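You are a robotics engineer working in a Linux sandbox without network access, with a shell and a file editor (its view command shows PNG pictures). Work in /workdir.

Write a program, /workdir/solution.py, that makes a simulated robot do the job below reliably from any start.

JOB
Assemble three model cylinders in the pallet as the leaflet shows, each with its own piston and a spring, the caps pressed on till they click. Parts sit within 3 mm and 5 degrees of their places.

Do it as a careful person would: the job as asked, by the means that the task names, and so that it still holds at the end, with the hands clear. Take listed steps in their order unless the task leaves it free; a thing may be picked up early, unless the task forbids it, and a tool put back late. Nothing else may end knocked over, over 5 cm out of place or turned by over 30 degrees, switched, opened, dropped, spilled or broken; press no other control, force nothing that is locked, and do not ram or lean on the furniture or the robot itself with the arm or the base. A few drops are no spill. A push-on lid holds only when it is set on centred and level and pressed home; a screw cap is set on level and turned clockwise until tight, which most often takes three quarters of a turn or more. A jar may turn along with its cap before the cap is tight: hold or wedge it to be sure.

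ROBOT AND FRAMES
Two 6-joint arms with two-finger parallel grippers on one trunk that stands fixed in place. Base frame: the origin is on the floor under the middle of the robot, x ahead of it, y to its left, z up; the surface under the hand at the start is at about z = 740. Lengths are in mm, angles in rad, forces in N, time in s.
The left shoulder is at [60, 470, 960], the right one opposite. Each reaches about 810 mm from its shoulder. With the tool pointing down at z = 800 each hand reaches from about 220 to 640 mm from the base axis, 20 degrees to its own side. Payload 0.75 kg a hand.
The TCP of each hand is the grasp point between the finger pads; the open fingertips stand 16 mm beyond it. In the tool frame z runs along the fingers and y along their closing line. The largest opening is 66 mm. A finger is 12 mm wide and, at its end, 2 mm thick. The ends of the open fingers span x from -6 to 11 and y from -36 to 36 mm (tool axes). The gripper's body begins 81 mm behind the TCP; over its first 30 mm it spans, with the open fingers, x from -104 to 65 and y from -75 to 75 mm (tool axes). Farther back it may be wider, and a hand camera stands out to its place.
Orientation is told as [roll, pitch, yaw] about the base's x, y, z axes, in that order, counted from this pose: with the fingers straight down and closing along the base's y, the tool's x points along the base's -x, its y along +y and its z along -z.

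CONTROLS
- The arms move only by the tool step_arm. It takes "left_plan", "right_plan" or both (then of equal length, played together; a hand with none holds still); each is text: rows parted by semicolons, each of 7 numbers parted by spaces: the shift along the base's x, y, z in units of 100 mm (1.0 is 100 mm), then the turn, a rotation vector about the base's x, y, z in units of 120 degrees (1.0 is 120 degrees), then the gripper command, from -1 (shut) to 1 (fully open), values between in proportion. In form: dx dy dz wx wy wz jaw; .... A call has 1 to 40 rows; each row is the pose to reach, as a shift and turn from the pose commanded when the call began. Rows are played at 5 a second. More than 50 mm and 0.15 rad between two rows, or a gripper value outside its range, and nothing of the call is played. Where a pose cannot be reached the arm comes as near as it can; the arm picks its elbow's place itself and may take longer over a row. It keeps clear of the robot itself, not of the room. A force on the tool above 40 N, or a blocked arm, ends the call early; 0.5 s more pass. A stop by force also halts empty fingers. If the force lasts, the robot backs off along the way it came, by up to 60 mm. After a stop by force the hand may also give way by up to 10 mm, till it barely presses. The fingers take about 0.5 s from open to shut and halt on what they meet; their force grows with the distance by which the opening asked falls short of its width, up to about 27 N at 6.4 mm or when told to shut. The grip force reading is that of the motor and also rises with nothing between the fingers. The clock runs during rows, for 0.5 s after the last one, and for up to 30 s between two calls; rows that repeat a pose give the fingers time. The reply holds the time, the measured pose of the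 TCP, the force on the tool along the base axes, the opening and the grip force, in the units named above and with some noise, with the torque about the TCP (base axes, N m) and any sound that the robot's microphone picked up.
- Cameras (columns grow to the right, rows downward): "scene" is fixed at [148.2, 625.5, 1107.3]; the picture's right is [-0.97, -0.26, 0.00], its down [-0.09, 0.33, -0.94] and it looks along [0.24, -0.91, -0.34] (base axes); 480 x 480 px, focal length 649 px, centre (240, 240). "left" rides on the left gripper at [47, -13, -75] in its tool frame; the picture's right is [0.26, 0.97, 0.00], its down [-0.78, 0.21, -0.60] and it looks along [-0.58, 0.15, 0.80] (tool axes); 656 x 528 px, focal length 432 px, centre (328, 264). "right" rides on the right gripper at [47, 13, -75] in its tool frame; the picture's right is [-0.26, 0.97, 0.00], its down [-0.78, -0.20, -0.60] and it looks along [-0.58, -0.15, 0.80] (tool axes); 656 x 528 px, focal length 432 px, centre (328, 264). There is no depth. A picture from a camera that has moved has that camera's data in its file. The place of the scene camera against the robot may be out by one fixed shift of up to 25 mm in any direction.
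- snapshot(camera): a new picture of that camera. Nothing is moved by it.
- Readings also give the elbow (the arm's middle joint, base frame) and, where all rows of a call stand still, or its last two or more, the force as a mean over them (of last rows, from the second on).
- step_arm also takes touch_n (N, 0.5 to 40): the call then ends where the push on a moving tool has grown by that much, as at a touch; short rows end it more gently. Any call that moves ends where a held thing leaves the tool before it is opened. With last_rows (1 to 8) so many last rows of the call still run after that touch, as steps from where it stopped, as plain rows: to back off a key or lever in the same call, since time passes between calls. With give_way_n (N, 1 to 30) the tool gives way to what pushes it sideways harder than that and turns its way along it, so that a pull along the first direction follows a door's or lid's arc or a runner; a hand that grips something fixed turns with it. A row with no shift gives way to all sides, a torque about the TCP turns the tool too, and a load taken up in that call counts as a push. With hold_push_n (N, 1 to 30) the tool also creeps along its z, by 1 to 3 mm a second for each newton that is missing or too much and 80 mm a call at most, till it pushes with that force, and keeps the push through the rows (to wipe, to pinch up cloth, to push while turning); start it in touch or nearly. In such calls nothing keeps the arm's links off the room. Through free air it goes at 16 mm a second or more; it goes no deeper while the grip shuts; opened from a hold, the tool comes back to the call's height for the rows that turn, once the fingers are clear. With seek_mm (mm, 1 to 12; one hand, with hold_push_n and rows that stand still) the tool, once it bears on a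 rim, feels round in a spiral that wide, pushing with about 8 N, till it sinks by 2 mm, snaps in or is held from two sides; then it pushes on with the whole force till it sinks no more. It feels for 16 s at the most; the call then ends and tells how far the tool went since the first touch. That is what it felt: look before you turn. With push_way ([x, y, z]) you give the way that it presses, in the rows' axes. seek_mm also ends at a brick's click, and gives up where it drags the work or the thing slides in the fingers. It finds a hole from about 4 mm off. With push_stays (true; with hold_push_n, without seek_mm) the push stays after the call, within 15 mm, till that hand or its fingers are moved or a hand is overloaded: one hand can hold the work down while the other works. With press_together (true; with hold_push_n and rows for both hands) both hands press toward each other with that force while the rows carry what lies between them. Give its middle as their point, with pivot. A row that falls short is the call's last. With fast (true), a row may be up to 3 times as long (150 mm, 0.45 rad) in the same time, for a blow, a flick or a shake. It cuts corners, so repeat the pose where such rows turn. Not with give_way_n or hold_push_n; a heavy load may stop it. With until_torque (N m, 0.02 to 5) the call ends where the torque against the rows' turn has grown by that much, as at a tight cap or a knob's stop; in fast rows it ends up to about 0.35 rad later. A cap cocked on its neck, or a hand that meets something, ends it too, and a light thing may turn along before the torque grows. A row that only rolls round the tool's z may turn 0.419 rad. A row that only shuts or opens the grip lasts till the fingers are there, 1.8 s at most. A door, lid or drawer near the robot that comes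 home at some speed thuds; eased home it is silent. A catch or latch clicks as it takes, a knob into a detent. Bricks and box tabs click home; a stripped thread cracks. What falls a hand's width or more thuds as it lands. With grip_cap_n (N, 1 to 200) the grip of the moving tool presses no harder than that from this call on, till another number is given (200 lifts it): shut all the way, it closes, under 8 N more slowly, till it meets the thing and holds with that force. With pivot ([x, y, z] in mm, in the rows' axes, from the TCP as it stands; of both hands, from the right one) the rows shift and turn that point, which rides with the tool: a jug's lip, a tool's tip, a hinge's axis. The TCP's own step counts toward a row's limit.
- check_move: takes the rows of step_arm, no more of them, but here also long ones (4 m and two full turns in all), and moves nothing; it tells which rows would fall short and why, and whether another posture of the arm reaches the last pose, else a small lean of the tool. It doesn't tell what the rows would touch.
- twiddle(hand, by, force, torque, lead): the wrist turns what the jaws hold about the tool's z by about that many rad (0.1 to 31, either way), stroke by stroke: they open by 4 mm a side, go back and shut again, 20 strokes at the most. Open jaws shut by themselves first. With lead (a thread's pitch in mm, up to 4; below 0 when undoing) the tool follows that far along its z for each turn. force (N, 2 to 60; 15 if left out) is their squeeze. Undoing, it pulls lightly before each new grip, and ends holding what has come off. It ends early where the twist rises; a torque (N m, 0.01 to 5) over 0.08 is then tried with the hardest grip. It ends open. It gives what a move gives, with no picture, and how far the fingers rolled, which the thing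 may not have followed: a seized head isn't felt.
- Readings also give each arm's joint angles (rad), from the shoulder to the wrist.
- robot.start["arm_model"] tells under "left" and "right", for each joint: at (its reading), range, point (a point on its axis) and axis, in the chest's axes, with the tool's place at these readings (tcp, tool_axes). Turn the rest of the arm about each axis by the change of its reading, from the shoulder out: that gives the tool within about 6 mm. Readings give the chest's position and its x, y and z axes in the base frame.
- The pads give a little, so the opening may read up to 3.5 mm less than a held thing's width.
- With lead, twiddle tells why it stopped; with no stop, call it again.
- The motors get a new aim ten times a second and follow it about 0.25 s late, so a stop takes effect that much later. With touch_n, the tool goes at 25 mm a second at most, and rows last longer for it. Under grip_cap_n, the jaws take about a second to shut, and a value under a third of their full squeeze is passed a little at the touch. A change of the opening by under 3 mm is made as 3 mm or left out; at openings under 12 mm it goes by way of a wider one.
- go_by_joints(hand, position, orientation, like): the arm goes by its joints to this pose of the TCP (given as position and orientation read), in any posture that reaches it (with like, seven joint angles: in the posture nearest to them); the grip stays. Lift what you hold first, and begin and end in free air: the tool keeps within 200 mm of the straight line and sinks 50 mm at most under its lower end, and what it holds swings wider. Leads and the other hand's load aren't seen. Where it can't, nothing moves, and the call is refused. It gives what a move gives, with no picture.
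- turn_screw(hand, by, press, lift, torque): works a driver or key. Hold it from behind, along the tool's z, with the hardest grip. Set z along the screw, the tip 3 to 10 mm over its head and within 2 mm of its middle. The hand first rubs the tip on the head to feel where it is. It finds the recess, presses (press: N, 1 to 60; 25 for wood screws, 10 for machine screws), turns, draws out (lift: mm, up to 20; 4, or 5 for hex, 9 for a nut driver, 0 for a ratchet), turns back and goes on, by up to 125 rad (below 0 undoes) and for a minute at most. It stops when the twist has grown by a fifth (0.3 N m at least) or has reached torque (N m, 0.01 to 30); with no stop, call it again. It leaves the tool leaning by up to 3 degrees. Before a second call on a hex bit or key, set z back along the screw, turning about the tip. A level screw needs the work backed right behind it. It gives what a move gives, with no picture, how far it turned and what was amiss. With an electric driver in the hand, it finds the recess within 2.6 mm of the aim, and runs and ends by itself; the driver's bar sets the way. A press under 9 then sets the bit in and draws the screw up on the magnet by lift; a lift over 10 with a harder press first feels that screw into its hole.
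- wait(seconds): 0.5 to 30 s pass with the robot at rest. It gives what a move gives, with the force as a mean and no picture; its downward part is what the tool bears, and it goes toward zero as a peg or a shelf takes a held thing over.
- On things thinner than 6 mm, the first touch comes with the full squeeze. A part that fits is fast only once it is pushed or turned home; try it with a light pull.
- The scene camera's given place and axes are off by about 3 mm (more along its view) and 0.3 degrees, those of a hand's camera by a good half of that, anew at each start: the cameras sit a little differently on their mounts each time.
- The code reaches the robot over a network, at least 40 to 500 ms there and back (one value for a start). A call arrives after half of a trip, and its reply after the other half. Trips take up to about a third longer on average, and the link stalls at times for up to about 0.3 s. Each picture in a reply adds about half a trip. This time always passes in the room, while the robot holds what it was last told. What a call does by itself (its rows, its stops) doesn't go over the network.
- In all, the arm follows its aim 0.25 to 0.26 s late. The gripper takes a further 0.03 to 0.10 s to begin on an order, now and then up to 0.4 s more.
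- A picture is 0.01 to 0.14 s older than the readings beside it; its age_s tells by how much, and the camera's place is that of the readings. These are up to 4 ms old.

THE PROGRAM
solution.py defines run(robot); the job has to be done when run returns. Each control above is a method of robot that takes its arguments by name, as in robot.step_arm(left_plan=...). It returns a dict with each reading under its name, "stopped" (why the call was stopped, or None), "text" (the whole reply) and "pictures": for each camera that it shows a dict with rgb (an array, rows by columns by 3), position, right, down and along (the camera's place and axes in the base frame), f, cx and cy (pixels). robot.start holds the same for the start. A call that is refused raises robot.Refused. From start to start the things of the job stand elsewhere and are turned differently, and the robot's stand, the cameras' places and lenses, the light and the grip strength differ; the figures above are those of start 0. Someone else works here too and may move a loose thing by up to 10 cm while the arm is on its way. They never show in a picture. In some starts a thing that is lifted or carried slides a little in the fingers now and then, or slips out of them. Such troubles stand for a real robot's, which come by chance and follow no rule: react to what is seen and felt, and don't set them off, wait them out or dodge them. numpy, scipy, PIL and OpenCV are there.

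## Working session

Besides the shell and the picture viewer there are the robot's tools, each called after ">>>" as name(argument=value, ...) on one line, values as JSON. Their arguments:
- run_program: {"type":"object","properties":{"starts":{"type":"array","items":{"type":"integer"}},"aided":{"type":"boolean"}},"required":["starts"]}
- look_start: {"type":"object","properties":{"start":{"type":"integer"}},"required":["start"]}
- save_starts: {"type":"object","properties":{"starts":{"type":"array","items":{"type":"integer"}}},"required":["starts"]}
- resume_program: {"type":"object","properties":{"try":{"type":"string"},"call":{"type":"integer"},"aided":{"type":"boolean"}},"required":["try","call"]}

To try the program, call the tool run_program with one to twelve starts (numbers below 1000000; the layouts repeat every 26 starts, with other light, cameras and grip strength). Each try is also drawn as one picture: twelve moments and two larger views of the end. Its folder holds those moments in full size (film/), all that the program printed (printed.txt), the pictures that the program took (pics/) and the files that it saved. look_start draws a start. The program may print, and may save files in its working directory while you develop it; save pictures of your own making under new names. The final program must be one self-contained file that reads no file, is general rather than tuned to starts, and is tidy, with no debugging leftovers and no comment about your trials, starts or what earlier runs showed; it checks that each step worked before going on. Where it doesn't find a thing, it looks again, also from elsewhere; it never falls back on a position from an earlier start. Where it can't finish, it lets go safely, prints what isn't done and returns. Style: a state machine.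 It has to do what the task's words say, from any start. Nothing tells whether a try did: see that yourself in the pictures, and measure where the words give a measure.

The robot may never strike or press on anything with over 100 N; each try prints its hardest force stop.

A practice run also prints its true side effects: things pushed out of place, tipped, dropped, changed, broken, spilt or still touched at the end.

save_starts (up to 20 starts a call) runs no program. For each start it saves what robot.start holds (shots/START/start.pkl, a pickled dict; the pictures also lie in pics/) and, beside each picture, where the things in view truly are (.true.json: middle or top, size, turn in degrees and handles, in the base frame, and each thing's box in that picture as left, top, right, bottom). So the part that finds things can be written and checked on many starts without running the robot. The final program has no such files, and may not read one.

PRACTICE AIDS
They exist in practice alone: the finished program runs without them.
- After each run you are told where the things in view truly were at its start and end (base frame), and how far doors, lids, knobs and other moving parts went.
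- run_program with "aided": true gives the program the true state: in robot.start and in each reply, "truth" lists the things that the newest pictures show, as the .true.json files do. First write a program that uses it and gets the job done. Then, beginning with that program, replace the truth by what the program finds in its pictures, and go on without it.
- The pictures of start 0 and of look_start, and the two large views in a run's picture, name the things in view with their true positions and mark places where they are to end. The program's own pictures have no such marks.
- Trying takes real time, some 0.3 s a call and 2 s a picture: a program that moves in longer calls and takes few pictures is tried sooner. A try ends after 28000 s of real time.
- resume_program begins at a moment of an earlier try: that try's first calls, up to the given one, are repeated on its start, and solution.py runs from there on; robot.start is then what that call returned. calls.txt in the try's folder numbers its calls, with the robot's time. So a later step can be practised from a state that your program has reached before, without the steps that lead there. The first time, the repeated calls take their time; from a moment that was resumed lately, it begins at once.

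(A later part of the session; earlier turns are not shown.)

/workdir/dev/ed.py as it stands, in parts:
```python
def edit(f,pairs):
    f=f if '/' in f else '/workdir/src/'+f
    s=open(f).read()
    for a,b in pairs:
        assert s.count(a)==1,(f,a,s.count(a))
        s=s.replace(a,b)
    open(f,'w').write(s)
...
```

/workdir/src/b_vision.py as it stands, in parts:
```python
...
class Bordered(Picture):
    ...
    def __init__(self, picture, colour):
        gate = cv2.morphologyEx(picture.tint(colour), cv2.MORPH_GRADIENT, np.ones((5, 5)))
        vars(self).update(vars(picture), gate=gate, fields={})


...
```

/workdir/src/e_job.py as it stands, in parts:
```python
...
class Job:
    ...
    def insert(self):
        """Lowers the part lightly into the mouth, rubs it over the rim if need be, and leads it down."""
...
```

```bash
cd /workdir && sed -n 401,740p src/e_job.py; cat dev/final.py; cat dev/hook.py; ls runs | tail -12; ls runs/026_start1376; cat runs/026_start1376/*.txt | head -20
```

```text
    def plan(self):
        """Chooses the grip. A part that can't be fitted with any is first stood on the table."""
        if self.muddled:
            return self.survey
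        if self.part.local is None:
            return self.miss
        self.takers, route = None, self.route(LEANS, 1.0, True)
        if route is None:
            self.setback("it is out of reach")
            route = self.route(LEANS + STEEP, 1.0, False)
            if route is None and (self.nudged or slant(self.part.pose()) < 20):
                route = self.route(LEANS + STEEP, -2.5, False)
            self.nudged = route is None
            if route is None:
                return self.nudge
            self.takers = list(self.arms.values()) if route[1] in LEANS else [route[0]]
        self.arm, self.lean, self.opening = route
        return self.approach

    def nudge(self):
        """Pushes a part that the fingers can't get round into the open."""
        part, bench = self.part, self.bench
        middle, points = part.middle(), carry(part.pose(), np.vstack(part.shape.hulls))
        pushes, lowest, highest = [], points[:, 2].min() - middle[2], points[:, 2].max() - middle[2]
        for angle in np.radians(np.arange(0, 360, 30)):
            way = turn(UP * angle)[:, 0]
            gain = min(bench.clearance(points + 24 * way + 2 * UP, [part]), middle[0] + 24 * way[0] - 215, 15)
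            back = middle + way * (((points - middle) @ way).min() - 7)
            if bench.clearance(points + 8 * way + 2 * UP, [part]) > -1:
                pushes += [(rise / 2 - gain, back + rise * UP, 31 * way)
                           for rise in np.arange(0.4 * lowest, highest - 1.5, 1.5)]
        part.refuted.append(middle)
        for (_, back, push), arm in product(sorted(pushes, key=itemgetter(0)), self.nearest(middle)):
            poses = [pointing(TIP, back, arm.bearing(back) + swing, lean)
                     for swing, lean in product(SWINGS, (0, 0.45, -0.35))]
            poses = {index: pose for index, pose in enumerate(poses) if bench.room(pose, 0, []) > 0.7
                     and all(bench.room(shifted(pose, share * push), 0, [part]) > 0.7 for share in (0.3, 0.6))}
            index = self.easiest(arm, {index: shifted(pose, push) for index, pose in poses.items()}, 0, [part], 0.45)
            if index is not None:
                self.arm, arm.opening, pose = arm, 0.0, poses[index]
                self.fly(arm, raised(pose, 25))
                arm.settle(raised(pose, 25))
                arm.ease(pose, 1.3)
                arm.travel(shifted(pose, push), stride=2.5)
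                part.local, self.floor, bench.views = shifted(part.pose(), push), None, []
                self.draw_back()
                break
        return self.miss

    def find_grip(self, bend):
        for margin in (1.0, -2.5):
            self.spin = self.pick_spin(self.arm, self.lean, self.opening, bend, margin)
            if self.spin is not None:
                return True
        return False

    def approach(self):
        """Looks at the part from where the hand will come in."""
        part, arm, bench = self.part, self.arm, self.bench
        self.find_grip(0.5)
        grip = self.gripping(self.spin, self.lean)[0]
        view = shifted(grip, grip[:3, :3] @ [10, 0, -60])
        arm.opening = WIDE
        self.fly(arm, raised(view, max(0, CARRY - 10 - carry(view, TIP)[2])))
        seen = bench.look(arm)[1]
        if part not in seen and not bench.find_fallen(arm, part, part.middle(), 10, self.floor):
            part.refuted.append(part.middle())
            return self.miss
        if self.find_grip(0.35):
            return self.pick
        self.setback("it is out of the fingers' reach")
        return self.plan

    def pick(self):
        """Grips the part across its axis."""
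        part, arm, bench = self.part, self.arm, self.bench
        arm.opening = self.opening
        grip = self.gripping(self.spin, self.lean)[0]
        top = part.place()[2] - part.shape.lowest(-part.pose()[2, 2])
        way = unit(UP - grip[2, 1] * grip[:3, 1])
        above = shifted(grip, way * (top + 9 - carry(grip, TIP)[2]) / way[2])
        self.go_over(arm, above)
        arm.settle(above)
        if part not in bench.look(arm)[1] and not part.refuted:
            part.refuted.append(part.middle())
            return self.miss
        grip = self.gripping(self.spin, self.lean)[0]
        arm.ease(grip, 1.3)
        for _ in range(2):
            if np.linalg.norm(arm.pose()[:3, 3] - grip[:3, 3]) > 1.0:
                arm.settle(grip, 1.4)
        arm.grip(0)
        if not self.holds():
            part.refuted.append(part.middle())
            self.let_go(self.opening if arm.gap < self.opening - 6 else WIDE)
            return self.miss
        held = np.linalg.inv(arm.pose()) @ part.pose()
        held[1, 3] -= carry(held, UP * (part.shape.height - handling(part).bite))[1]
        bench.put(part, arm.pose() @ held, HELD, arm)
        part.refuted, self.search, self.floor, self.taken_at, self.inserted = [], [], None, grip, False
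        return self.lift

    def lift(self):
        arm = self.arm
        arm.travel(raised(arm.goal, 25), stride=10)
        if not self.holds():
            return self.recover
        self.sees_held(self.bench.look(arm)[0])
        return self.set_down if self.takers else self.bring

    def bring(self):
        """Carries the part to over its place, and looks at both."""
        part, arm, bench = self.part, self.arm, self.bench
        if not self.can_fit():
            return self.put_aside
        self.make_way(arm)
        self.go_round(arm, placing(part.local, self.seat(handling(part).mouth + 27), self.heading))
        if not self.holds():
            return self.recover
        picture, seen = bench.look(arm)
        if not self.sees_held(picture):
            return self.put_aside
        if not seen & {self.hosts[part], bench.pallet} and self.setbacks < 2 * PATIENCE:
            self.setback("the pallet is not to be seen", PATIENCE)
        return self.align

    def can_fit(self):
        """Whether the part, as it now sits in the fingers, can be put in its place."""
        self.heading = self.place_heading(self.arm, self.part.local, 0.3)
        return not self.muddled and self.heading is not None and -5 < np.degrees(lean_in(self.part.local)) < 36

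    def put_aside(self):
        """A part that can't be fitted as things are is put down, to be gripped anew."""
        self.setback("it would not stay straight in the fingers")
        self.takers = [self.arm]
        return self.set_down

    def set_down(self):
        """Stands the part on a free place, or lets it rock upright there."""
        part, arm, bench = self.part, self.arm, self.bench
        self.fly(arm, raised(self.setting_down(), 25))
        self.sees_held(bench.look(arm)[0])
        pose = self.setting_down()
        with suppress(Interrupted):     # it has met the ground early, or has slipped out just over it
            self.go_over(arm, raised(pose, 8))
            arm.settle(raised(pose, 8))
            arm.ease(raised(pose, -1), 1.3)
        ground = bench.ground(part.middle()[None])[0]
        stands = slant(part.pose()) < 6 and part.place()[2] < ground + 4
        bench.put(part, frame(np.r_[part.middle()[:2], ground]), STANDING / [15, 15, 1, 1, 1, 1])
        self.let_go()
        bench.look(arm)
        return self.choose if part in self.failed else self.plan if stands else self.examine

    # ------------------------------------------------------------ states: fitting

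    def aimed(self, height):
        """The tool's pose that has the part at this height on its axis; after misses, beside it."""
        return placing(self.part.local, self.seat(height) + 0.8 * AIMS[self.misses % len(AIMS)], self.heading)

    def align(self):
        """Brings the part to rest just over the mouth, by eye."""
        part, arm, bench = self.part, self.arm, self.bench
        if not self.can_fit():
            return self.put_aside
        hover = handling(part).mouth + 5
        self.go_over(arm, self.aimed(hover + 3))
        for attempt in range(4):
            arm.settle(self.aimed(hover))
            if not self.holds():
                return self.recover
            if not self.sees_held(bench.look(arm)[0]):
                break
            miss = twist_between(arm.pose(), self.aimed(hover))
            if np.linalg.norm(miss[:2]) < 1.1 + 0.3 * attempt and np.linalg.norm(miss[3:]) < 0.03:
                return self.insert
            if np.linalg.norm(miss * METRIC) > 12:
                break
        self.setback("it could not be lined up")
        return self.bring

    def insert(self):
        """Lowers the part lightly into the mouth, rubs it over the rim if need be, and leads it down."""
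        arm, how = self.arm, handling(self.part)
        inward = -unit((self.seat(0) - arm.shoulder) * [1, 1, 0])
        arm.goal = self.aimed(how.mouth + 5)
        arm.travel(self.aimed(how.entered - 3), stride=1.2)
        for pull in (2.5, 0.0):
            if self.height() > how.entered:
                arm.ease(shifted(self.aimed(how.entered - 2.5), pull * inward), 1.4)
        if self.entered() and how.release < how.entered:
            arm.ease(placing(self.part.local, self.seat(how.release), self.heading), 1.3)
        if self.entered():
            return self.release
        self.misses += 1
        self.setback("it would not go in")
        arm.travel(self.aimed(how.mouth + 7), stride=5)
        return self.align

    def entered(self):
        return self.height() <= handling(self.part).entered and level_distance(self.part.place(), self.seat(0)) < 3.0

    def seat_part(self):
        """Takes it that the part has come to rest in its place, till a look tells better."""
        part, self.clicks = self.part, self.arm.clicks
        if part.shape.kind == "cap":
            self.bench.put(part, frame(self.seat(CAP_ON_SPRING)), PERCHED, self.hosts[part])
        else:
            self.bench.put(part, frame(self.seat(handling(part).home)), SEATED, self.hosts[part])

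    def release(self):
        self.seat_part()
        self.inserted = True
        self.let_go()
        return self.verify

    def sunk(self):
        """Whether the part's top is where it can be when the part is down in its pocket or bore."""
        how, length = handling(self.part), self.part.shape.height
        off = carry(self.part.pose(), UP * length) - self.seat(how.home + length)
        return -4 < off[2] < max(2.5, how.release + 3 - how.home) and np.hypot(*off[:2]) < 4.5

    def sees_placed(self, picture, least):
        """Whether the part shows in its place, with at least this score, or plainly on the rim."""
        part, arm, bench, how = self.part, self.arm, self.bench, handling(self.part)
        shifts = np.vstack([grid(5 if self.height() + rise > how.mouth - 5 else 1, 1.0) + UP * rise
                            for rise in np.arange(-3, how.mouth - how.home + 5, 1.5)])
        before, present = bench.remember(), bench.score(picture, arm, part)
        score = bench.reconsider(picture, arm, part, shifts, grid(0.2, 0.2))
        if score > least if self.sunk() else score > max(how.plain, PLAIN) and self.height() > how.home:
            return True
        bench.restore(before)
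        return present > least

    def verify(self):
        """Looks whether the part sits in its place. One that hangs on the rim is picked again."""
        part, arm, bench = self.part, self.arm, self.bench
        how = handling(part)
        for swing, share in ((None, 1.0), (0.6, 1.0), (-0.6, 0.72 if self.inserted else 1.0)):
            picture = bench.look(arm)[0] if swing is None else self.inspect([arm], self.seat(how.mouth), 130, swing)[1]
            if picture and self.sees_placed(picture, share * how.plain):
                break
        else:
            return self.miss
        capping = part.shape.kind == "cap"
        clicked = self.height() < how.home + 1.6 and (arm.clicks > self.clicks or self.presses > 1)
        if self.sunk() and (clicked or not capping):
            self.done.append(part)
            return self.choose
        if capping and level_distance(part.place(), self.seat(0)) < 1.5 and slant(part.pose()) < 5:
            return self.press
        self.setback("it would not sit in its place")
        bench.put(part, part.pose(), HELD)
        self.floor = self.seat(how.mouth - 1)[2]
        return self.plan

    def press(self):
        """Presses the cap home with the fingertips, harder and harder till it clicks."""
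        part, arm, bench = self.part, self.arm, self.bench
        self.presses += 1
        if self.presses > 4:
            raise Unfinished("it would not click")

        def top(height):
            return self.seat(height + part.shape.height)
        for lean in np.radians([8, 12, 16, 20, 24, 28]):
            pose = pointing(TOE, top(CAP_ON_SPRING), arm.bearing(top(0)), lean)
            if arm.reaches(pose, 0.45):
                break
        arm.opening = 16.0
        self.go_over(arm, raised(pose, 8))
        arm.settle(raised(pose, 6))
        bench.look(arm)
        arm.ease(frame(top(CAP_ON_SPRING - 1.5) - pose[:3, :3] @ TOE, pose[:3, :3]))
        bench.put(part, frame(self.seat(handling(part).home + 1)), PERCHED, self.hosts[part])
        for force in range(8, 39, 4):
            arm.push(force)
            if arm.clicks > self.clicks or arm.force > 33:
                break
        for share in (0.4, -0.1):
            arm.push(share * force)
        self.draw_back()
        return self.verify

    # ------------------------------------------------------------ states: mishaps and the end

    def recover(self):
        """After a stopped move or a slip: rises, and goes on from how things now are."""
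        part, arm = self.part, self.arm
        self.bench.views = []
        arm.grip(arm.opening)
        slipped = part is not None and part.held() and not self.holds()
        if slipped:
            if level_distance(part.place(), self.seat(0)) < 35:
                self.seat_part()
            else:
                part.forget()
        if arm.goal[2, 3] < CARRY + 40:
            arm.travel(raised(arm.goal, 25), stride=10)
        if part is None:
            return self.finish if self.failed else self.survey
        if part in self.failed:
            return self.give_up
        if part in self.done:
            return self.choose
        self.setback("the hand was stopped again and again", 1 if slipped else PATIENCE // 2)
        if part.held():
            return self.set_down if self.takers else self.bring
        arm.grip(WIDE)
        return self.verify if part.holder is not None else self.plan

    def give_up(self):
        """Leaves the part safely on the table, and goes on with the other cylinders."""
        if self.part is None:
            return self.finish
        if not self.part.held():
            return self.choose
        self.takers = [self.arm]
        return self.set_down

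    def finish(self):
        """Takes the open hands clear, with a second try if a move is stopped."""
        for arm in 2 * [self.arm, *self.arms.values()]:
            arm.opening = WIDE
            with suppress(Interrupted):
                self.park(arm)
        return self.report

    def report(self):
        for part in self.hosts:
            if part not in self.done:
                reason = self.failed.get(part) or self.failed.get(None) or "an earlier step is not done"
                print("Not done: the %s is not fitted (%s)." % (part.name, reason))
        if len(self.done) == len(self.hosts):
            print("All three cylinders are assembled.")


def run(robot):
    Job(robot).run()
"""final.py batch : end state and events per run, from the logs"""
import sys,re; sys.path.insert(0,'/workdir/dev')
from show import *
for d in sorted(glob.glob('/workdir/runs/%s*'%sys.argv[1])):
    n=d.split('/')[-1]; L=pickle.load(open(d+'/log.pkl','rb')); txt=open(d+'/log.txt').read()
    print('==',n,'calls',len(L))
    for l in txt.split('\n'):
        if re.search(r'INJECT|DROP|SETBACK|^survey #[1-9]|RELOC\*|!! |FALLEN.*\(\[\d+\.0|Traceback|Error',l) and 'None snap' not in l:
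            print(re.sub(r'part s.*RELOC',' RELOC',l).replace(' of the','').replace(' cylinder','').replace('.0,',',').replace('.0]',']')[:125])


# ================================================================ development hook
import pickle, time, traceback, os
np.set_printoptions(suppress=True, precision=2, linewidth=220)
LOG, LOOKS, SAVES = [], [], {}
OUT = open('log.txt', 'w')
def say(*a): print(*a, file=OUT, flush=True)
def shout(*a): say(*a); print(*a)
class Spy:
    def __init__(s, robot):
        s.r = robot; s.start = robot.start; s.Refused = robot.Refused; LOG.append(('start', {}, dict(robot.start))); s.t = 0; s.truth = None
    def __getattr__(s, n):
        def f(**k):
            r = getattr(s.r, n)(**k); r = dict(r)
            if 'pictures' in r and r['pictures']:
                keep = dict(r, pictures={c: {a: b for a, b in p.items() if a != 'rgb'} for c, p in r['pictures'].items()})
            else: keep = r
            LOG.append((n, k, keep)); s.t = r.get('t', s.t)
            if r.get('stopped') or r.get('heard'): (say if r.get('heard') == 'snap' and not r.get('stopped') else shout)('   !! #%d' % (len(LOG) - 1), r.get('stopped'), r.get('heard'))
            return r
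        return f
def hooked(robot, body):
    spy = Spy(robot); job = Job(spy); scores = {}
    refine, fit, look, play, ease, push, recon, setback = Bench.refine, World.fit, Bench.look, Arm.play, Arm.ease, Arm.push, Bench.reconsider, Job.setback
    rec = []
    def refine2(s, picture, camera, thing, pose, reach):
        r = refine(s, picture, camera, thing, pose, reach); scores[thing.name] = r[1]; rec.append(r[1]); return r
    agreed = {}
    def record(s, arm):
        LOOKS.append(dict(i=max(i for i, c in enumerate(LOG) if c[0] == 'snapshot'), side=arm.side, cam=arm.camera(), mount=arm.mount, gap=arm.gap, tool=arm.pose(), error=arm.error.copy(), state=job.now, part=job.part and job.part.name,
                          poses={t.name: t.pose() for t in s.known()}, held=[t.name for t in s.known() if t.held()], scores=dict(scores), agreed=dict(agreed)))
    def fit2(s, picture, arm, guesses, span=4.0):
        r = fit(s, picture, arm, guesses, span); agreed.update({t.name: v for t, v in r.items()}); record(s, arm)
        return r
    tracks = []; match = Bench.agreement
    def match2(s, *a):
        r = match(s, *a); tracks[:] = tracks + [r] if r not in tracks else tracks; return r
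    Bench.agreement = match2
    def where():
        p = job.part
        return ' off' + str((p.place() - job.seat(0)).round(1)) + ' sl%.1f' % slant(p.pose()) if p.holder is not None and not job.takers else ''
    def look2(s, arm):
        scores.clear(); agreed.clear(); tracks.clear(); before = job.part is not None and job.part.local is not None and job.part.local.copy()
        r = look(s, arm); p = job.part; txt = ''
        if p is not None and p.local is not None:
            h = job.hosts[p]
            txt = 'part s%.2f a%.2f host s%.2f a%.2f' % (scores.get(p.name, -1), agreed.get(p.name, -1), scores.get(h.name, -1), agreed.get(h.name, -1))
            d = twist_between(before, p.local); txt += ' d' + str(np.r_[d[:3], np.degrees(d[3:5])].round(1)) + where()
        if len(tracks) > 1: txt += ' RELOC%s %.2f>%.2f' % ('*' if tracks[1] > max(tracks[0] + .12, .5) else '', *tracks)
        say('   look #%d %s n%d gap %.1f %s' % (len(LOG) - 1, arm.side[0], len(r[1]), arm.gap, txt))
        return r
    def recon2(s, picture, arm, part, shifts, turns):
        before = part.local.copy(); rec.clear(); r = recon(s, picture, arm, part, shifts, turns); d = twist_between(before, part.local); scores[part.name] = r; record(s, arm)
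        if np.abs(d).max() > 1e-9: say('   MOVED #%d %s %s %.2f->%.2f d%s%s' % (len(LOG) - 1, job.now, part.name, rec[0], rec[2], np.r_[d[:3], np.degrees(d[3:5])].round(1), where()))
        else: say('   same %.2f %.2f (%.2f %.2f)' % (rec[0], rec[2], rec[1], rec[3]))
        return r
    def play2(s, path, **k):
        q0 = s.q
        try: play(s, path, **k)
        finally: LOG[-1][2].update(q0=q0, q=s.q, cmd=s.command, side=s.side, last=path[-1], peak=path[-2] if len(path) > 1 else None, goal=s.goal, pose=s.pose(), kind=traceback.extract_stack()[-2].name)
    def ease2(s, *a):
        ease(s, *a)
        say('   ease #%d err' % (len(LOG) - 1), (s.pose()[:3, 3] - s.goal[:3, 3]).round(1), 'F%.0f' % s.force, where() if job.part.held() else '')
    travel = Arm.travel
    def travel2(s, *a, **k):
        travel(s, *a, **k)
        if k.get('stride') == 1.2: say('   glide #%d err' % (len(LOG) - 1), (s.pose()[:3, 3] - s.goal[:3, 3]).round(1), 'F%.0f' % s.force, where() if job.part.held() else '')
    Arm.travel = travel2
    fallen = Bench.find_fallen
    def fallen2(s, arm, part, *a, **k):
        t0 = time.process_time(); n = len(LOOKS); r = fallen(s, arm, part, *a, **k); del LOOKS[n:]; record(s, arm)
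        T = [(t['centre'], t['tilt']) for t in LOG[LOOKS[-1]['i']][2].get('truth', []) if part.shape.kind in t['name'] and (t['tilt'] > 3 or r and level_distance(np.array(t['centre']), part.middle()) < 20)]
        say('   FALLEN #%d %s %.0fs' % (len(LOG) - 1, job.now, time.process_time() - t0), r and (part.middle().round().tolist(), round(slant(part.pose()))), T)
        return r
    Bench.find_fallen = fallen2
    down = Job.setting_down
    def down2(s):
        t0 = time.process_time(); r = down(s); p = r @ s.part.local
        say('   down %.1fs lam %.0f tool %.0f head %.0f tilt %.0f at' % (time.process_time() - t0, np.degrees(lean_in(s.part.local)), 180 - slant(r), np.degrees(np.arctan2(-r[0, 1], r[1, 1])), slant(p)), p[:3, 3].round(), 'low %.0f' % (p[2, 3] + s.part.shape.lowest(p[2, 2]))); return r
    Job.setting_down = down2
    def push2(s, force):
        push(s, force); say('   push #%d %.0f F%.1f toe' % (len(LOG) - 1, force, s.force), (carry(s.pose(), TOE) - job.seat(0)).round(1))
    def setback2(s, reason, count=1):
        if reason != 'it is out of reach': say('   SETBACK #%d %s %s: %s' % (len(LOG) - 1, job.now, job.part.name, reason))
        setback(s, reason, count)
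    Bench.refine, World.fit, Bench.look, Arm.play, Arm.ease, Arm.push, Bench.reconsider, Job.setback = refine2, fit2, look2, play2, ease2, push2, recon2, setback2
    job.now = None
    for name in STATES:
        def wrap(name, f):
            def g(*a):
                job.now = name
                say('%s #%d t=%.0f %s' % (name, len(LOG) - 1, spy.t, (job.part.name if job.part else '') if name == 'plan' else
                      '%s lean %.0f open %.0f aside %s sl%.0f' % (job.arm.side, np.degrees(job.lean), job.opening, job.takers and len(job.takers), slant(job.part.pose())) if name == 'approach' else ''))
                if name in ('choose', 'plan', 'miss', 'recover'): SAVES[len(LOG) - 1] = freeze(job)
                return f(*a)
            return g
        if hasattr(job, name): setattr(job, name, wrap(name, getattr(job, name)))
    try: body(job, spy)
    except Exception: shout(traceback.format_exc())
    finally:
        say(';'.join('%s %s' % (t.name, t.place().round(1)) for t in job.bench.known())); print('calls %d t %.0f cpu %.0f' % (len(LOG), spy.t, time.process_time()), {k: open('log.txt').read().count(k) for k in ('SETBACK', 'MOVED', 'FALLEN', 'set_down')})
        pickle.dump(LOG, open('log.pkl', 'wb')); pickle.dump(LOOKS, open('looks.pkl', 'wb')); pickle.dump(SAVES, open('saves.pkl', 'wb'))
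def freeze(job):
    b = job.bench; import copy
    return copy.deepcopy(dict(cov=b.cov, pockets=b.pockets, centre=b.centre, done=[p.name for p in job.done], part=job.part and job.part.name, arm=job.arm.side, state=job.now,
                things={t.name: (t.local, t.holder and (t.holder.side if t.held() else t.holder.name), t.last_place) for t in b.things},
                arms={s: {k: vars(v) if k == 'droop' else v for k, v in vars(a).items() if k not in ('robot', 'world')} for s, a in job.arms.items()}))
def thaw(job, S):
    b = job.bench; b.cov = S['cov']; b.pockets = S['pockets']; b.centre = S.get('centre', S['things']['pallet'][0][:3, 3].copy()); N = {t.name: t for t in b.things}; N.update(job.arms)
    job.done = [N[n] for n in S['done']]; job.part = N.get(S['part']); job.arm = N[S['arm']]
    for n, (l, h, last) in S['things'].items(): N[n].local, N[n].holder, N[n].last_place = l, h and N[h], last
    for s, v in S['arms'].items(): v = dict(v); vars(job.arms[s].droop).update(v.pop('droop')); vars(job.arms[s]).update(v)
STATES = 'survey find_pallet choose miss hunt examine plan nudge approach pick lift bring put_aside set_down align insert release verify press recover give_up finish'.split()
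def run(robot):
    hooked(robot, lambda job, spy: job.run())
024_start1060
024_start1165
025_start1060
025_start1270
026_start1376
026_start1481
026_start1582
026_start1687
026_start1792
026_start1897
026_start2002
026_start2107
log.txt
pics
printed.txt
solution.py
survey #0 t=0 
   look #3 l n0 gap 65.9 
   look #6 l n0 gap 65.9 
   look #8 l n7 gap 65.9 
   look #11 r n0 gap 65.9 
   look #14 r n0 gap 65.9 
   look #16 r n7 gap 65.9 
find_pallet #16 t=75 
   look #18 r n2 gap 65.9 
choose #18 t=80 
plan #18 t=80 red body
approach #18 t=80 left lean 10 open 52 aside None sl0
   look #21 l n3 gap 65.9 part s0.90 a0.83 host s-1.00 a-1.00 d[-0.   0.9  0.  -0.  -0. ]
pick #21 t=93 
   look #24 l n3 gap 51.9 part s0.89 a0.75 host s-1.00 a-1.00 d[ 0.  -0.1  0.  -0.  -0. ]
   ease #25 err [ 0.8 -0.2 -0.2] F0 
lift #26 t=114 
   look #28 l n3 gap 39.0 part s0.83 a0.73 host s-1.00 a-1.00 d[-0.  -0.   0.4  0.2 -0.1] off[ 23.5 122.7  26.9] sl0.4
   same 0.84 0.85 (0.69 0.69)
bring #28 t=116 
```

```bash
cd /workdir && for s in 1376 1481 1792 1897 2002 2107; do echo "== $s"; ls -la --time-style=full-iso runs/026_start$s | tail -n +4 | awk '{print $5,$7,$9}' | tr '\n' ';'; echo; wc -l runs/026_start$s/log.txt; tail -4 runs/026_start$s/log.txt | cut -c1-160; cat runs/026_start$s/printed.txt | tail -5; ls runs/026_start$s/pics | wc -l; done; ls -la --time-style=full-iso runs/026_start1582 runs/026_start1687; free -m; df -h /workdir /tmp; du -sh runs
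```

```text
== 1376
4096 01:01:03.053597492 .link;2817 01:10:50.697597492 log.txt;4096 01:00:54.943971622 pics;0 00:56:42.326732444 printed.txt;113168 00:56:41.880774406 solution.py;
58 runs/026_start1376/log.txt
   same 0.68 0.68 (0.55 0.55)
insert #62 t=237 
   glide #63 err [ 0.3 -1.5  3.8] F6  off[ 0.4 -1.6 22.8] sl0.3
   ease #64 err [ 0.9 -1.2 -0.3] F3  off[-0.1  0.9 19.2] sl0.5
48
== 1481
4096 01:00:56.865597492 .link;2438 01:00:57.713597492 log.txt;4096 01:00:56.852972924 pics;118 00:59:22.929597492 printed.txt;113168 00:56:23.166822112 solution.py;
54 runs/026_start1481/log.txt
   ease #55 err [ 0.2 -0.3  4.5] F3  off[ 0.2 -0.4 18. ] sl0.2
release #55 t=230 
verify #58 t=235 
   look #59 l n5 gap 65.8 part s0.85 a0.78 host s0.77 a0.89 d[-0.1 -0.1 -0.1 -0.   0. ] off[-0.1 -0.1 14.9] sl0.1
   !! #29 stopped in row 8 (left hand): the held thing left the tool; the commanded pose is now the measured one None
42
== 1792
4096 01:01:04.925597492 .link;3238 01:00:57.645597492 log.txt;4096 01:00:56.108524679 pics;0 00:56:23.443175981 printed.txt;113168 00:56:23.016074973 solution.py;
70 runs/026_start1792/log.txt
bring #72 t=265 
   look #74 l n3 gap 39.0 part s0.69 a0.67 host s0.51 a0.81 d[ 0.  -0.  -0.  -0.  -0.1] off[-0.8 -0.1 53.4] sl0.2
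   same 0.69 0.67 (0.48 0.44)
align #74 t=274 
52
== 1897
4096 01:01:04.793597492 .link;2322 01:00:59.753597492 log.txt;4096 01:00:51.786790719 pics;0 00:56:43.831638793 printed.txt;113168 00:56:43.369414624 solution.py;
51 runs/026_start1897/log.txt
   same 0.80 0.80 (0.61 0.61)
insert #57 t=235 
   glide #58 err [2.3 0.8 4.4] F5  off[ 2.4  0.9 23.4] sl0.3
   ease #59 err [1.1 1.1 0.3] F2  off[-0.9 -0.4 19.8] sl0.2
42
== 2002
4096 01:00:59.021597492 .link;2350 01:10:51.149597492 log.txt;4096 01:00:58.969597492 pics;0 00:56:43.557597492 printed.txt;113168 00:56:43.135956607 solution.py;
50 runs/026_start2002/log.txt
align #55 t=234 
   look #58 r n2 gap 38.8 part s0.77 a0.77 host s0.32 a0.90 d[ 0.  0.  0. -0.  0.] off[-1.5 -0.4 28.2] sl0.1
   same 0.77 0.77 (0.62 0.62)
   look #60 r n2 gap 38.8 part s0.77 a0.76 host s0.29 a0.89 d[ 0.  -0.  -0.   0.1  0. ] off[-1.1  0.7 27.6] sl0.3
44
== 2107
4096 01:00:56.581597492 .link;2784 01:01:00.677597492 log.txt;4096 01:00:56.572456588 pics;0 00:56:35.349597492 printed.txt;113168 00:56:34.899165850 solution.py;
60 runs/026_start2107/log.txt
lift #67 t=268 
   look #69 r n6 gap 38.9 part s0.59 a0.74 host s-1.00 a-1.00 d[-1.  -0.1 -1.2  0.  -0.9] off[-88.1 154.   24.6] sl0.6
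   same 0.68 0.67 (0.48 0.48)
bring #69 t=271 
48
runs/026_start1582:
total 9548
drwxr-xr-x  4 agent agent    4096 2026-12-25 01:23:34.333597492 +0000 .
drwxr-xr-x 70 agent agent    4096 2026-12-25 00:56:43.361597492 +0000 ..
-rw-r--r--  1 agent agent    8809 1970-01-01 00:00:00.000000000 +0000 calls.txt
drwxr-xr-x  2 agent agent    4096 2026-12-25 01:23:34.161597492 +0000 film
-rw-r--r--  1 agent agent  993247 1970-01-01 00:00:00.000000000 +0000 film.png
-rw-r--r--  1 agent agent 4961553 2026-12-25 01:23:12.937597492 +0000 log.pkl
-rw-r--r--  1 agent agent   22735 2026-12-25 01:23:12.897597492 +0000 log.txt
-rw-r--r--  1 agent agent  756285 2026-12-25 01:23:12.973597492 +0000 looks.pkl
drwxr-xr-x  2 agent agent   12288 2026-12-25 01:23:09.529597492 +0000 pics
-rw-r--r--  1 agent agent     115 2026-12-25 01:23:12.897597492 +0000 printed.txt
-rw-r--r--  1 agent agent 2871370 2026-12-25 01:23:12.981597492 +0000 saves.pkl
-rw-r--r--  1 agent agent  113168 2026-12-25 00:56:18.945197733 +0000 solution.py

runs/026_start1687:
total 9504
drwxr-xr-x  4 agent agent    4096 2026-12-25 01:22:28.937597492 +0000 .
drwxr-xr-x 70 agent agent    4096 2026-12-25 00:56:43.361597492 +0000 ..
-rw-r--r--  1 agent agent    8888 1970-01-01 00:00:00.000000000 +0000 calls.txt
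drwxr-xr-x  2 agent agent    4096 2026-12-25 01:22:28.757597492 +0000 film
-rw-r--r--  1 agent agent  905466 1970-01-01 00:00:00.000000000 +0000 film.png
-rw-r--r--  1 agent agent 5012692 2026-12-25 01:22:07.049597492 +0000 log.pkl
-rw-r--r--  1 agent agent   23535 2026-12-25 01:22:06.997597492 +0000 log.txt
-rw-r--r--  1 agent agent  750044 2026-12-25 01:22:07.077597492 +0000 looks.pkl
drwxr-xr-x  2 agent agent   12288 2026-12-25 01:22:03.505597492 +0000 pics
-rw-r--r--  1 agent agent     115 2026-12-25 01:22:07.005597492 +0000 printed.txt
-rw-r--r--  1 agent agent 2870766 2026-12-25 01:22:07.085597492 +0000 saves.pkl
-rw-r--r--  1 agent agent  113168 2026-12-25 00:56:21.720773794 +0000 solution.py
               total        used        free      shared  buff/cache   available
Mem:            3984         355        3437          13         422        3629
Swap:              0           0           0
Filesystem      Size  Used Avail Use% Mounted on
/dev/vda        252G  5.5G   76G   7% /
/dev/vda        252G  5.5G   76G   7% /
3.9G	runs
```

```bash
cd /workdir && python3 dev/final.py 026_start1582; python3 dev/final.py 026_start1687; cat dev/replay.py | head -60
```

```text
== 026_start1582 calls 418
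   SETBACK #94 miss black body: it is never where it seemed to be
   FALLEN #96 hunt 11s ([231, -79, 753], 178) [([235, -78, 752], 0)]
   FALLEN #98 examine 13s ([231, -79, 753], 0) [([235, -78, 752], 0)]
   SETBACK #117 insert black body: it would not go in
   SETBACK #150 insert piston black: it would not go in
   SETBACK #159 insert piston black: it would not go in
   SETBACK #166 insert piston black: it would not go in
   SETBACK #173 insert piston black: it would not go in
   SETBACK #180 insert piston black: it would not go in
   look #266 r n4 gap 27.6  RELOC* 0.49>0.77
   look #359 r n4 gap 38.8  RELOC* 0.49>0.64
== 026_start1687 calls 423
   SETBACK #51 put_aside silver body: it would not stay straight in the fingers
   SETBACK #116 put_aside piston black: it would not stay straight in the fingers
   SETBACK #138 put_aside piston black: it would not stay straight in the fingers
   SETBACK #166 insert piston black: it would not go in
   SETBACK #221 insert piston silver: it would not go in
   SETBACK #228 insert piston silver: it would not go in
   SETBACK #239 insert piston silver: it would not go in
   look #403 r n3 gap 38.5  RELOC* 0.48>0.69
"""open-loop replay of a recorded run through the present src: follows the recorded snapshots"""
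from show import *
class End(Exception): pass
class Player:
    class Refused(Exception): pass
    def __init__(s,r,stop):
        s.r=r; s.start=r.L[0][2]; s.i=0; s.stop=stop; s.last=s.start; s.job=None
    def step_arm(s,**k):
        L=s.r.L
        if s.i+1<len(L) and L[s.i+1][0]=='step_arm' and list(L[s.i+1][1])==list(k): s.i+=1; s.last=L[s.i][2]; return s.last
        return dict(s.last,stopped=None,heard=None)
    def snapshot(s,camera):
        L=s.r.L
        while s.i+1<len(L) and L[s.i+1][0]!='snapshot': s.i+=1; s.last=L[s.i][2]
        s.i+=1
        if s.i>=len(L) or s.i>s.stop: raise End('end')
        if L[s.i][1]['camera']!=camera: raise End('diverged at %d'%s.i)
        s.job.arms[camera].read(dict(s.last,heard=None))
        return dict(pictures={camera:s.r.shot(s.i)})
def replay(name,stop=10**6,on_look=None,strict=True):
    r=Run(name); p=Player(r,stop); job=Job(p); p.job=job; job.now=None
    look=job.bench.look
    def look2(arm):
        out=look(arm)
        if strict and p.i in r.looks and r.looks[p.i]['state']!=job.now: raise End('state %s not %s at %d'%(job.now,r.looks[p.i]['state'],p.i))
        if on_look: on_look(job,p,arm,*out)
        return out
    job.bench.look=look2
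    for n in 'survey find_pallet choose miss hunt examine plan nudge approach pick lift bring put_aside set_down align insert release verify press recover give_up finish'.split():
        def wrap(n,f):
            def g(*a): job.now=n; return f(*a)
            return g
        setattr(job,n,wrap(n,getattr(job,n)))
    try: job.run(); why='done'
    except End as e: why=str(e)
    return r,job,p,why
def overlay(job,arm,pic,px=656,txt=''):
    b=job.bench; cam=arm.camera(); z=px/656
    im=cv2.resize(np.uint8(255*(pic.rgb/255)**.8),None,fx=z,fy=z,interpolation=cv2.INTER_CUBIC)
    for t in b.known():
        cv=b.outline(pic,cam,t.shape,t.pose(),b.others(t),6.0); u,zz=pic.project(cam,carry(t.pose(),cv[:,:3])); u=u[(pic.pick(pic.free,u)>0)&(zz>20)]
        for q in (u+.5)*z-.5: cv2.circle(im,(int(q[0]*16),int(q[1]*16)),12,(255,255,0) if t is job.part else (0,255,0),-1,cv2.LINE_AA,4)
    cv2.putText(im,txt,(3,14),0,.45,(255,0,255)); return im
if __name__=='__main__':
    def on(job,p,arm,pic,seen):
        b=job.bench; sc={t.name[:9]:round(b.refine(pic,arm.camera(),t,t.pose(),.6)[1],2) for t in b.known() if b.in_view(pic,arm.camera(),t.shape,t.pose())>.3}
        t=job.part if job.part and job.part.local is not None else b.known()[0] if b.known() else None
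        print(p.i,job.now,arm.side[0],len(seen),sc,t and b.doubt(t,arm)[:3].round(1),'err',(arm.pose()[:3,3]-arm.chain(arm.q)[0][:3,3]).round(1),np.degrees(turn_between(arm.chain(arm.q)[0],arm.pose())).round(1))
    print(replay(sys.argv[1],int(sys.argv[2]),on)[3])
```

```bash
cd /workdir && cp -r src src_v5 && python3 - <<'E'
import sys; sys.path.insert(0,'dev')
from ed import *
edit('src/b_vision.py',[("vars(self).update(vars(picture), gate=gate, fields={})","vars(self).update(vars(picture), gate=gate, fields={}, borders={})")])
E
cat dev/ed.py; head -20 dev/lib.py; python3 dev/mem.py 026_start1687 200;  python3 dev/mem.py 026_start1582 130
```

```text
def edit(f,pairs):
    f=f if '/' in f else '/workdir/src/'+f
    s=open(f).read()
    for a,b in pairs:
        assert s.count(a)==1,(f,a,s.count(a))
        s=s.replace(a,b)
    open(f,'w').write(s)
def swap(f,start,end,new):
    f=f if '/' in f else '/workdir/src/'+f
    s=open(f).read(); assert s.count(start)==1,(start,s.count(start)); i=s.index(start); j=len(s) if end is None else s.index(end,i+1)
    open(f,'w').write(s[:i]+new+s[j:])
"""offline: load src modules, fake robot"""
import pickle, glob, time, sys, json, os
import numpy as np, cv2
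np.set_printoptions(suppress=True,precision=2,linewidth=220)
SRC=''.join(open(f).read() for f in sorted(glob.glob(os.environ.get('SRCDIR','/workdir/src')+'/*.py')))
exec(compile(SRC,'SRC','exec'))
def overlay(picture,world,arm,sc=1,things=None,cam=None):
    im=cv2.resize(np.uint8(np.clip(picture.rgb,0,255)),None,fx=sc,fy=sc,interpolation=cv2.INTER_CUBIC); cam=arm.camera() if cam is None else cam
    for t in things or world.known():
        c=world.outline(picture,cam,t.shape,t.pose(),world.others(t),5.0)
        u,z=picture.project(cam,carry(t.pose(),c[:,:3])); ok=(picture.pick(picture.free,u)>0)&(z>30)
        for p in (u[ok]+.5)*sc-.5: cv2.circle(im,(int(p[0]*16),int(p[1]*16)),10,(255,255,0),-1,cv2.LINE_AA,4)
    return im
def sheet(ims,cols,out='/tmp/v/m.png'):
    ims=list(ims)
    while len(ims)%cols: ims.append(ims[0]*0)
    cv2.imwrite(out,np.vstack([np.hstack(ims[i:i+cols]) for i in range(0,len(ims),cols)])[:,:,::-1])
before (90, 90)
[(3, 128, 128), (11, 232, 236), (18, 285, 285), (29, 252, 285), (40, 175, 285), (51, 252, 285), (62, 210, 290), (73, 274, 290), (84, 197, 290), (95, 274, 290), (107, 204, 290), (116, 264, 290), (127, 219, 290), (138, 264, 290), (149, 219, 290), (160, 264, 290), (172, 246, 290), (184, 214, 290), (194, 272, 290)] end (197, 290)
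before (90, 90)
[(3, 128, 128), (11, 236, 239), (18, 276, 276), (28, 251, 276), (35, 278, 286), (46, 183, 286), (57, 274, 286), (64, 274, 286), (76, 215, 286), (91, 182, 293), (98, 267, 296), (109, 283, 296), (121, 283, 303)] end (200, 303)
```

```bash
cd /workdir && sed -n '/^insert #11[0-9]/,/^release #12/p' runs/026_start1582/log.txt | cut -c1-170; echo ......; sed -n '/^plan #1[23][0-9].*piston of the black/,/^choose #19/p' runs/026_start1582/log.txt | cut -c1-170 | head -80
```

```text
insert #114 t=501 
   glide #115 err [3.3 0.1 4.5] F5  off[ 3.7  0.5 23.6] sl1.2
   ease #116 err [3.7 1.3 3.8] F3  off[ 2.5 -0.  23.3] sl1.5
   ease #117 err [1.8 0.6 3.9] F0  off[ 2.2  1.  23.5] sl1.2
   SETBACK #117 insert black body: it would not go in
align #118 t=522 
   look #121 r n3 gap 38.8 part s0.71 a0.68 host s0.41 a0.74 d[ 0.  -0.  -0.  -0.   0.1] off[ 2.  -0.6 29.7] sl0.8
   same 0.71 0.71 (0.49 0.49)
   look #123 r n3 gap 38.8 part s0.70 a0.65 host s0.42 a0.77 d[-0.  -0.   0.   0.1  0. ] off[ 0.8 -0.4 28.9] sl0.4
   same 0.70 0.70 (0.46 0.46)
insert #123 t=540 
   glide #124 err [0.1 0.2 1.3] F1  off[ 0.2  0.4 20.3] sl0.4
   ease #125 err [0.6 0.3 1.6] F0  off[ 0.7  0.4 15.1] sl0.4
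release #125 t=552 
......
plan #129 t=559 piston of the black cylinder
approach #129 t=559 right lean 10 open 20 aside None sl0
   look #131 r n4 gap 66.0 part s0.76 a0.76 host s-1.00 a-1.00 d[ 0. -0. -0.  0. -0.]
pick #131 t=565 
   look #134 r n2 gap 20.4 part s0.71 a0.67 host s-1.00 a-1.00 d[ 0.1 -0.  -0.   0.  -0. ]
   ease #135 err [ 0.6 -0.9  0.4] F1 
lift #138 t=601 
   look #140 r n2 gap 6.4 part s0.49 a0.78 host s-1.00 a-1.00 d[-0.5 -0.3  0.1 -0.6 -0.3] off[-38.  192.8  15.7] sl0.8
   same 0.50 0.52 (0.36 0.39)
bring #140 t=604 
   look #142 r n4 gap 6.4 part s0.46 a0.62 host s0.60 a0.69 d[ 0.3  0.1 -0.  -0.1 -0.2] off[ 0.6 -1.8 47.3] sl0.4
   same 0.46 0.50 (0.31 0.32)
align #142 t=612 
   look #145 r n4 gap 6.4 part s0.46 a0.79 host s0.59 a0.63 d[ 0.   0.  -0.  -0.1 -0.1] off[ 2.4 -0.5 25.2] sl0.4
   same 0.48 0.46 (0.34 0.33)
   look #147 r n4 gap 6.4 part s0.52 a0.67 host s0.56 a0.61 d[ 0.   0.  -0.   0.3 -0.1] off[-0.9 -0.3 25.3] sl0.4
   same 0.51 0.51 (0.33 0.34)
insert #147 t=632 
   glide #148 err [1.6 2.1 5. ] F1  off[ 1.9  2.4 20.9] sl0.9
   ease #149 err [2.9 2.5 4.2] F5  off[ 1.5  1.1 20.5] sl1.0
   ease #150 err [2.5 1.7 4.4] F1  off[ 2.8  2.  20.7] sl1.0
   SETBACK #150 insert piston of the black cylinder: it would not go in
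align #151 t=653 
   look #154 r n4 gap 6.4 part s0.47 a0.81 host s0.61 a0.72 d[ 0.   0.  -0.1  0.3 -0.4] off[ 2.9  0.8 25.7] sl1.1
   same 0.46 0.50 (0.35 0.37)
   look #156 r n4 gap 6.4 part s0.49 a0.70 host s0.58 a0.68 d[ 0.  -0.  -0.1  0.7  0. ] off[-0.1 -1.4 25.7] sl0.7
   same 0.48 0.54 (0.33 0.35)
insert #156 t=671 
   glide #157 err [0.9 3.3 5.2] F2  off[ 1.1  3.6 21. ] sl0.9
   ease #158 err [2.9 2.8 4.7] F6  off[ 1.5  1.3 21.1] sl1.0
   ease #159 err [2.  2.8 4.6] F4  off[ 2.3  3.2 21. ] sl1.0
   SETBACK #159 insert piston of the black cylinder: it would not go in
align #160 t=692 
   look #163 r n4 gap 6.4 part s0.46 a0.78 host s0.56 a0.60 d[ 0.  -0.  -0.1  0.  -0.2] off[-0.  -0.1 26.5] sl0.2
   same 0.45 0.48 (0.31 0.33)
insert #163 t=702 
   glide #164 err [1.5 2.2 5.1] F7  off[ 0.9  2.5 20.9] sl0.7
   ease #165 err [2.5 3.1 4.8] F4  off[ 0.3  1.6 21.1] sl1.0
   ease #166 err [1.2 1.7 4.5] F10  off[ 0.6  1.8 20.8] sl0.5
   SETBACK #166 insert piston of the black cylinder: it would not go in
align #167 t=722 
   look #170 r n4 gap 6.4 part s0.46 a0.85 host s0.57 a0.69 d[ 0.   0.  -0.1  0.1  0.1] off[ 0.8 -0.  25.5] sl0.3
   same 0.45 0.50 (0.34 0.37)
insert #170 t=732 
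   glide #171 err [1.2 2.1 5.4] F6  off[ 2.2  2.4 21.2] sl0.8
   ease #172 err [2.6 3.3 4.8] F5  off[ 2.   1.8 21.1] sl1.0
   ease #173 err [1.4 2.9 4.8] F5  off[ 2.4  3.2 21.1] sl0.9
   SETBACK #173 insert piston of the black cylinder: it would not go in
align #174 t=753 
   look #177 r n4 gap 6.4 part s0.46 a0.80 host s0.58 a0.61 d[ 0.  -0.  -0.1 -0.1 -0.1] off[ 0.3  0.  26.1] sl0.0
   same 0.45 0.45 (0.31 0.32)
insert #177 t=762 
   glide #178 err [2.1 1.7 5.3] F6  off[ 2.4  2.8 21.1] sl1.0
   ease #179 err [3.1 3.  4.9] F3  off[ 1.8  2.4 21.2] sl1.2
   ease #180 err [3.2 3.4 4.7] F5  off[ 3.6  4.6 21. ] sl1.2
   SETBACK #180 insert piston of the black cylinder: it would not go in
align #181 t=783 
   look #184 r n4 gap 6.4 part s0.50 a0.85 host s0.56 a0.56 d[-0.  -0.  -0.1  0.2  0.1] off[-0.4 -0.5 25.3] sl0.0
   same 0.50 0.54 (0.33 0.34)
insert #184 t=793 
   glide #185 err [-0.   0.1  1.6] F1  off[ 0.  -0.7 17.4] sl0.2
   ease #186 err [ 0.9  0.1 -0.5] F2  off[ 1.   0.1 14. ] sl0.4
release #186 t=805 
verify #189 t=812 
   look #190 r n6 gap 66.0 part s0.85 a0.73 host s0.67 a0.62 d[ 0.4 -0.   0.2 -0.   0.1] off[ 0.4 -0.   2.1] sl0.1
   same 0.83 0.56 (0.73 0.54)
choose #190 t=812 
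```

```bash
cd /workdir && cat dev/t47.py; python3 dev/t47.py 019 2>&1 | tail -30
```

```text
"""insertion statistics from the logs"""
import re,glob,sys,numpy as np
from collections import defaultdict
R=defaultdict(list)
for f in sorted(glob.glob('/workdir/runs/0*/log.txt')):
    n=f.split('/')[-2]
    if n<sys.argv[1] or n=='023_start1165' or n=='024_start1060': continue
    L=open(f).read().split('\n'); part=None
    for i,l in enumerate(L):
        if l.startswith('plan'): part=l.split(None,3)[3] if len(l.split())>3 else part
        if l.startswith('insert'):
            j=i+1; offs=[]
            while L[j].startswith('   '):
                m=re.search(r'(glide|ease).*off\[(.*?)\]',L[j])
                if m: offs.append([float(v) for v in m.group(2).split()])
                j+=1
            nxt=L[j].split()[0] if L[j] else ''
            out=nxt
            if nxt=='release':
                while L[j].startswith(('   ','release','verify')): j+=1
                out=L[j].split()[0] if L[j] else ''
            kind='body' if 'body' in part else part.split()[0]
            if offs: R[kind+('N' if 'black' in part and kind in('piston','spring') else '')].append((out,offs,n[4:],int(re.search(r'#(\d+)',l).group(1))))
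for k,v in R.items():
    good=[x for x in v if x[0] in('choose','press')]
    H=np.array([x[1][-1][2] for x in good]); D=np.array([np.hypot(*x[1][-1][:2]) for x in good])
    print(k,len(v),'ok',len(good),'rubs',sum(len(x[1])>(1 if k=='cap' else 2) for x in good),'h pct',np.percentile(H,[50,80,90,95,100]).round(1),'lat',np.percentile(D,[50,90,100]).round(1))
    for x in v:
        if x not in good: print('     ',x[0],x[2],x[3],' '.join('%.1f/%.1f'%(o[2],np.hypot(*o[:2])) for o in x[1]))
      plan start20 102 17.3/0.3 17.5/1.5
      plan start333 185 16.6/0.4 14.1/0.8
      align start42 129 20.4/2.3 20.5/1.9 20.2/1.8
      align start42 136 20.7/2.3 20.8/1.6 20.8/3.6
      align start46 111 21.1/1.6 21.0/0.4 20.8/1.9
      align start955 134 20.7/3.5 20.4/1.0 20.5/2.6
      align start1582 147 20.9/3.1 20.5/1.9 20.7/3.4
      align start1582 156 21.0/3.8 21.1/2.0 21.0/3.9
      align start1582 163 20.9/2.7 21.1/1.6 20.8/1.9
      align start1582 170 21.2/3.3 21.1/2.7 21.1/4.0
      align start1582 177 21.1/3.7 21.2/3.0 21.0/5.8
      align start1687 163 20.5/1.4 17.3/2.6 20.5/2.4
piston 63 ok 54 rubs 38 h pct [15.1 16.6 18.7 19.  20.1] lat [0.9 1.6 3.2]
      align start230 169 21.9/2.0 21.8/1.5 21.8/1.9
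      align start230 205 20.7/1.6 20.4/1.3 18.9/2.3
      plan start25 159 19.3/1.7 17.9/2.6 15.5/0.9
      align start1060 141 20.4/1.9 19.6/1.2 19.3/1.6
      align start333 176 20.4/3.6 20.0/0.9 20.1/2.3
      align start1165 185 20.2/3.4 20.2/1.8 20.3/2.0
      align start1687 219 18.2/0.7 20.1/2.8
      align start1687 225 23.0/1.5 19.9/0.5 19.3/0.7
      align start1687 236 19.9/2.9 22.2/1.4 20.3/1.4
spring 55 ok 54 rubs 3 h pct [13.6 14.2 14.6 15.1 17. ] lat [0.9 1.6 2.4]
      align start20 208 22.0/1.6 19.1/0.6 21.0/1.8
springN 28 ok 27 rubs 16 h pct [14.2 14.6 15.2 16.8 18. ] lat [0.8 1.5 2. ]
      miss start1270 399 18.7/1.9 18.4/4.3
cap 84 ok 81 rubs 2 h pct [23.3 23.9 24.2 24.3 24.7] lat [0.9 1.7 2.8]
      plan start15 290 23.6/2.7
      plan start20 239 24.5/2.4
      align start539 335 24.3/3.4
```

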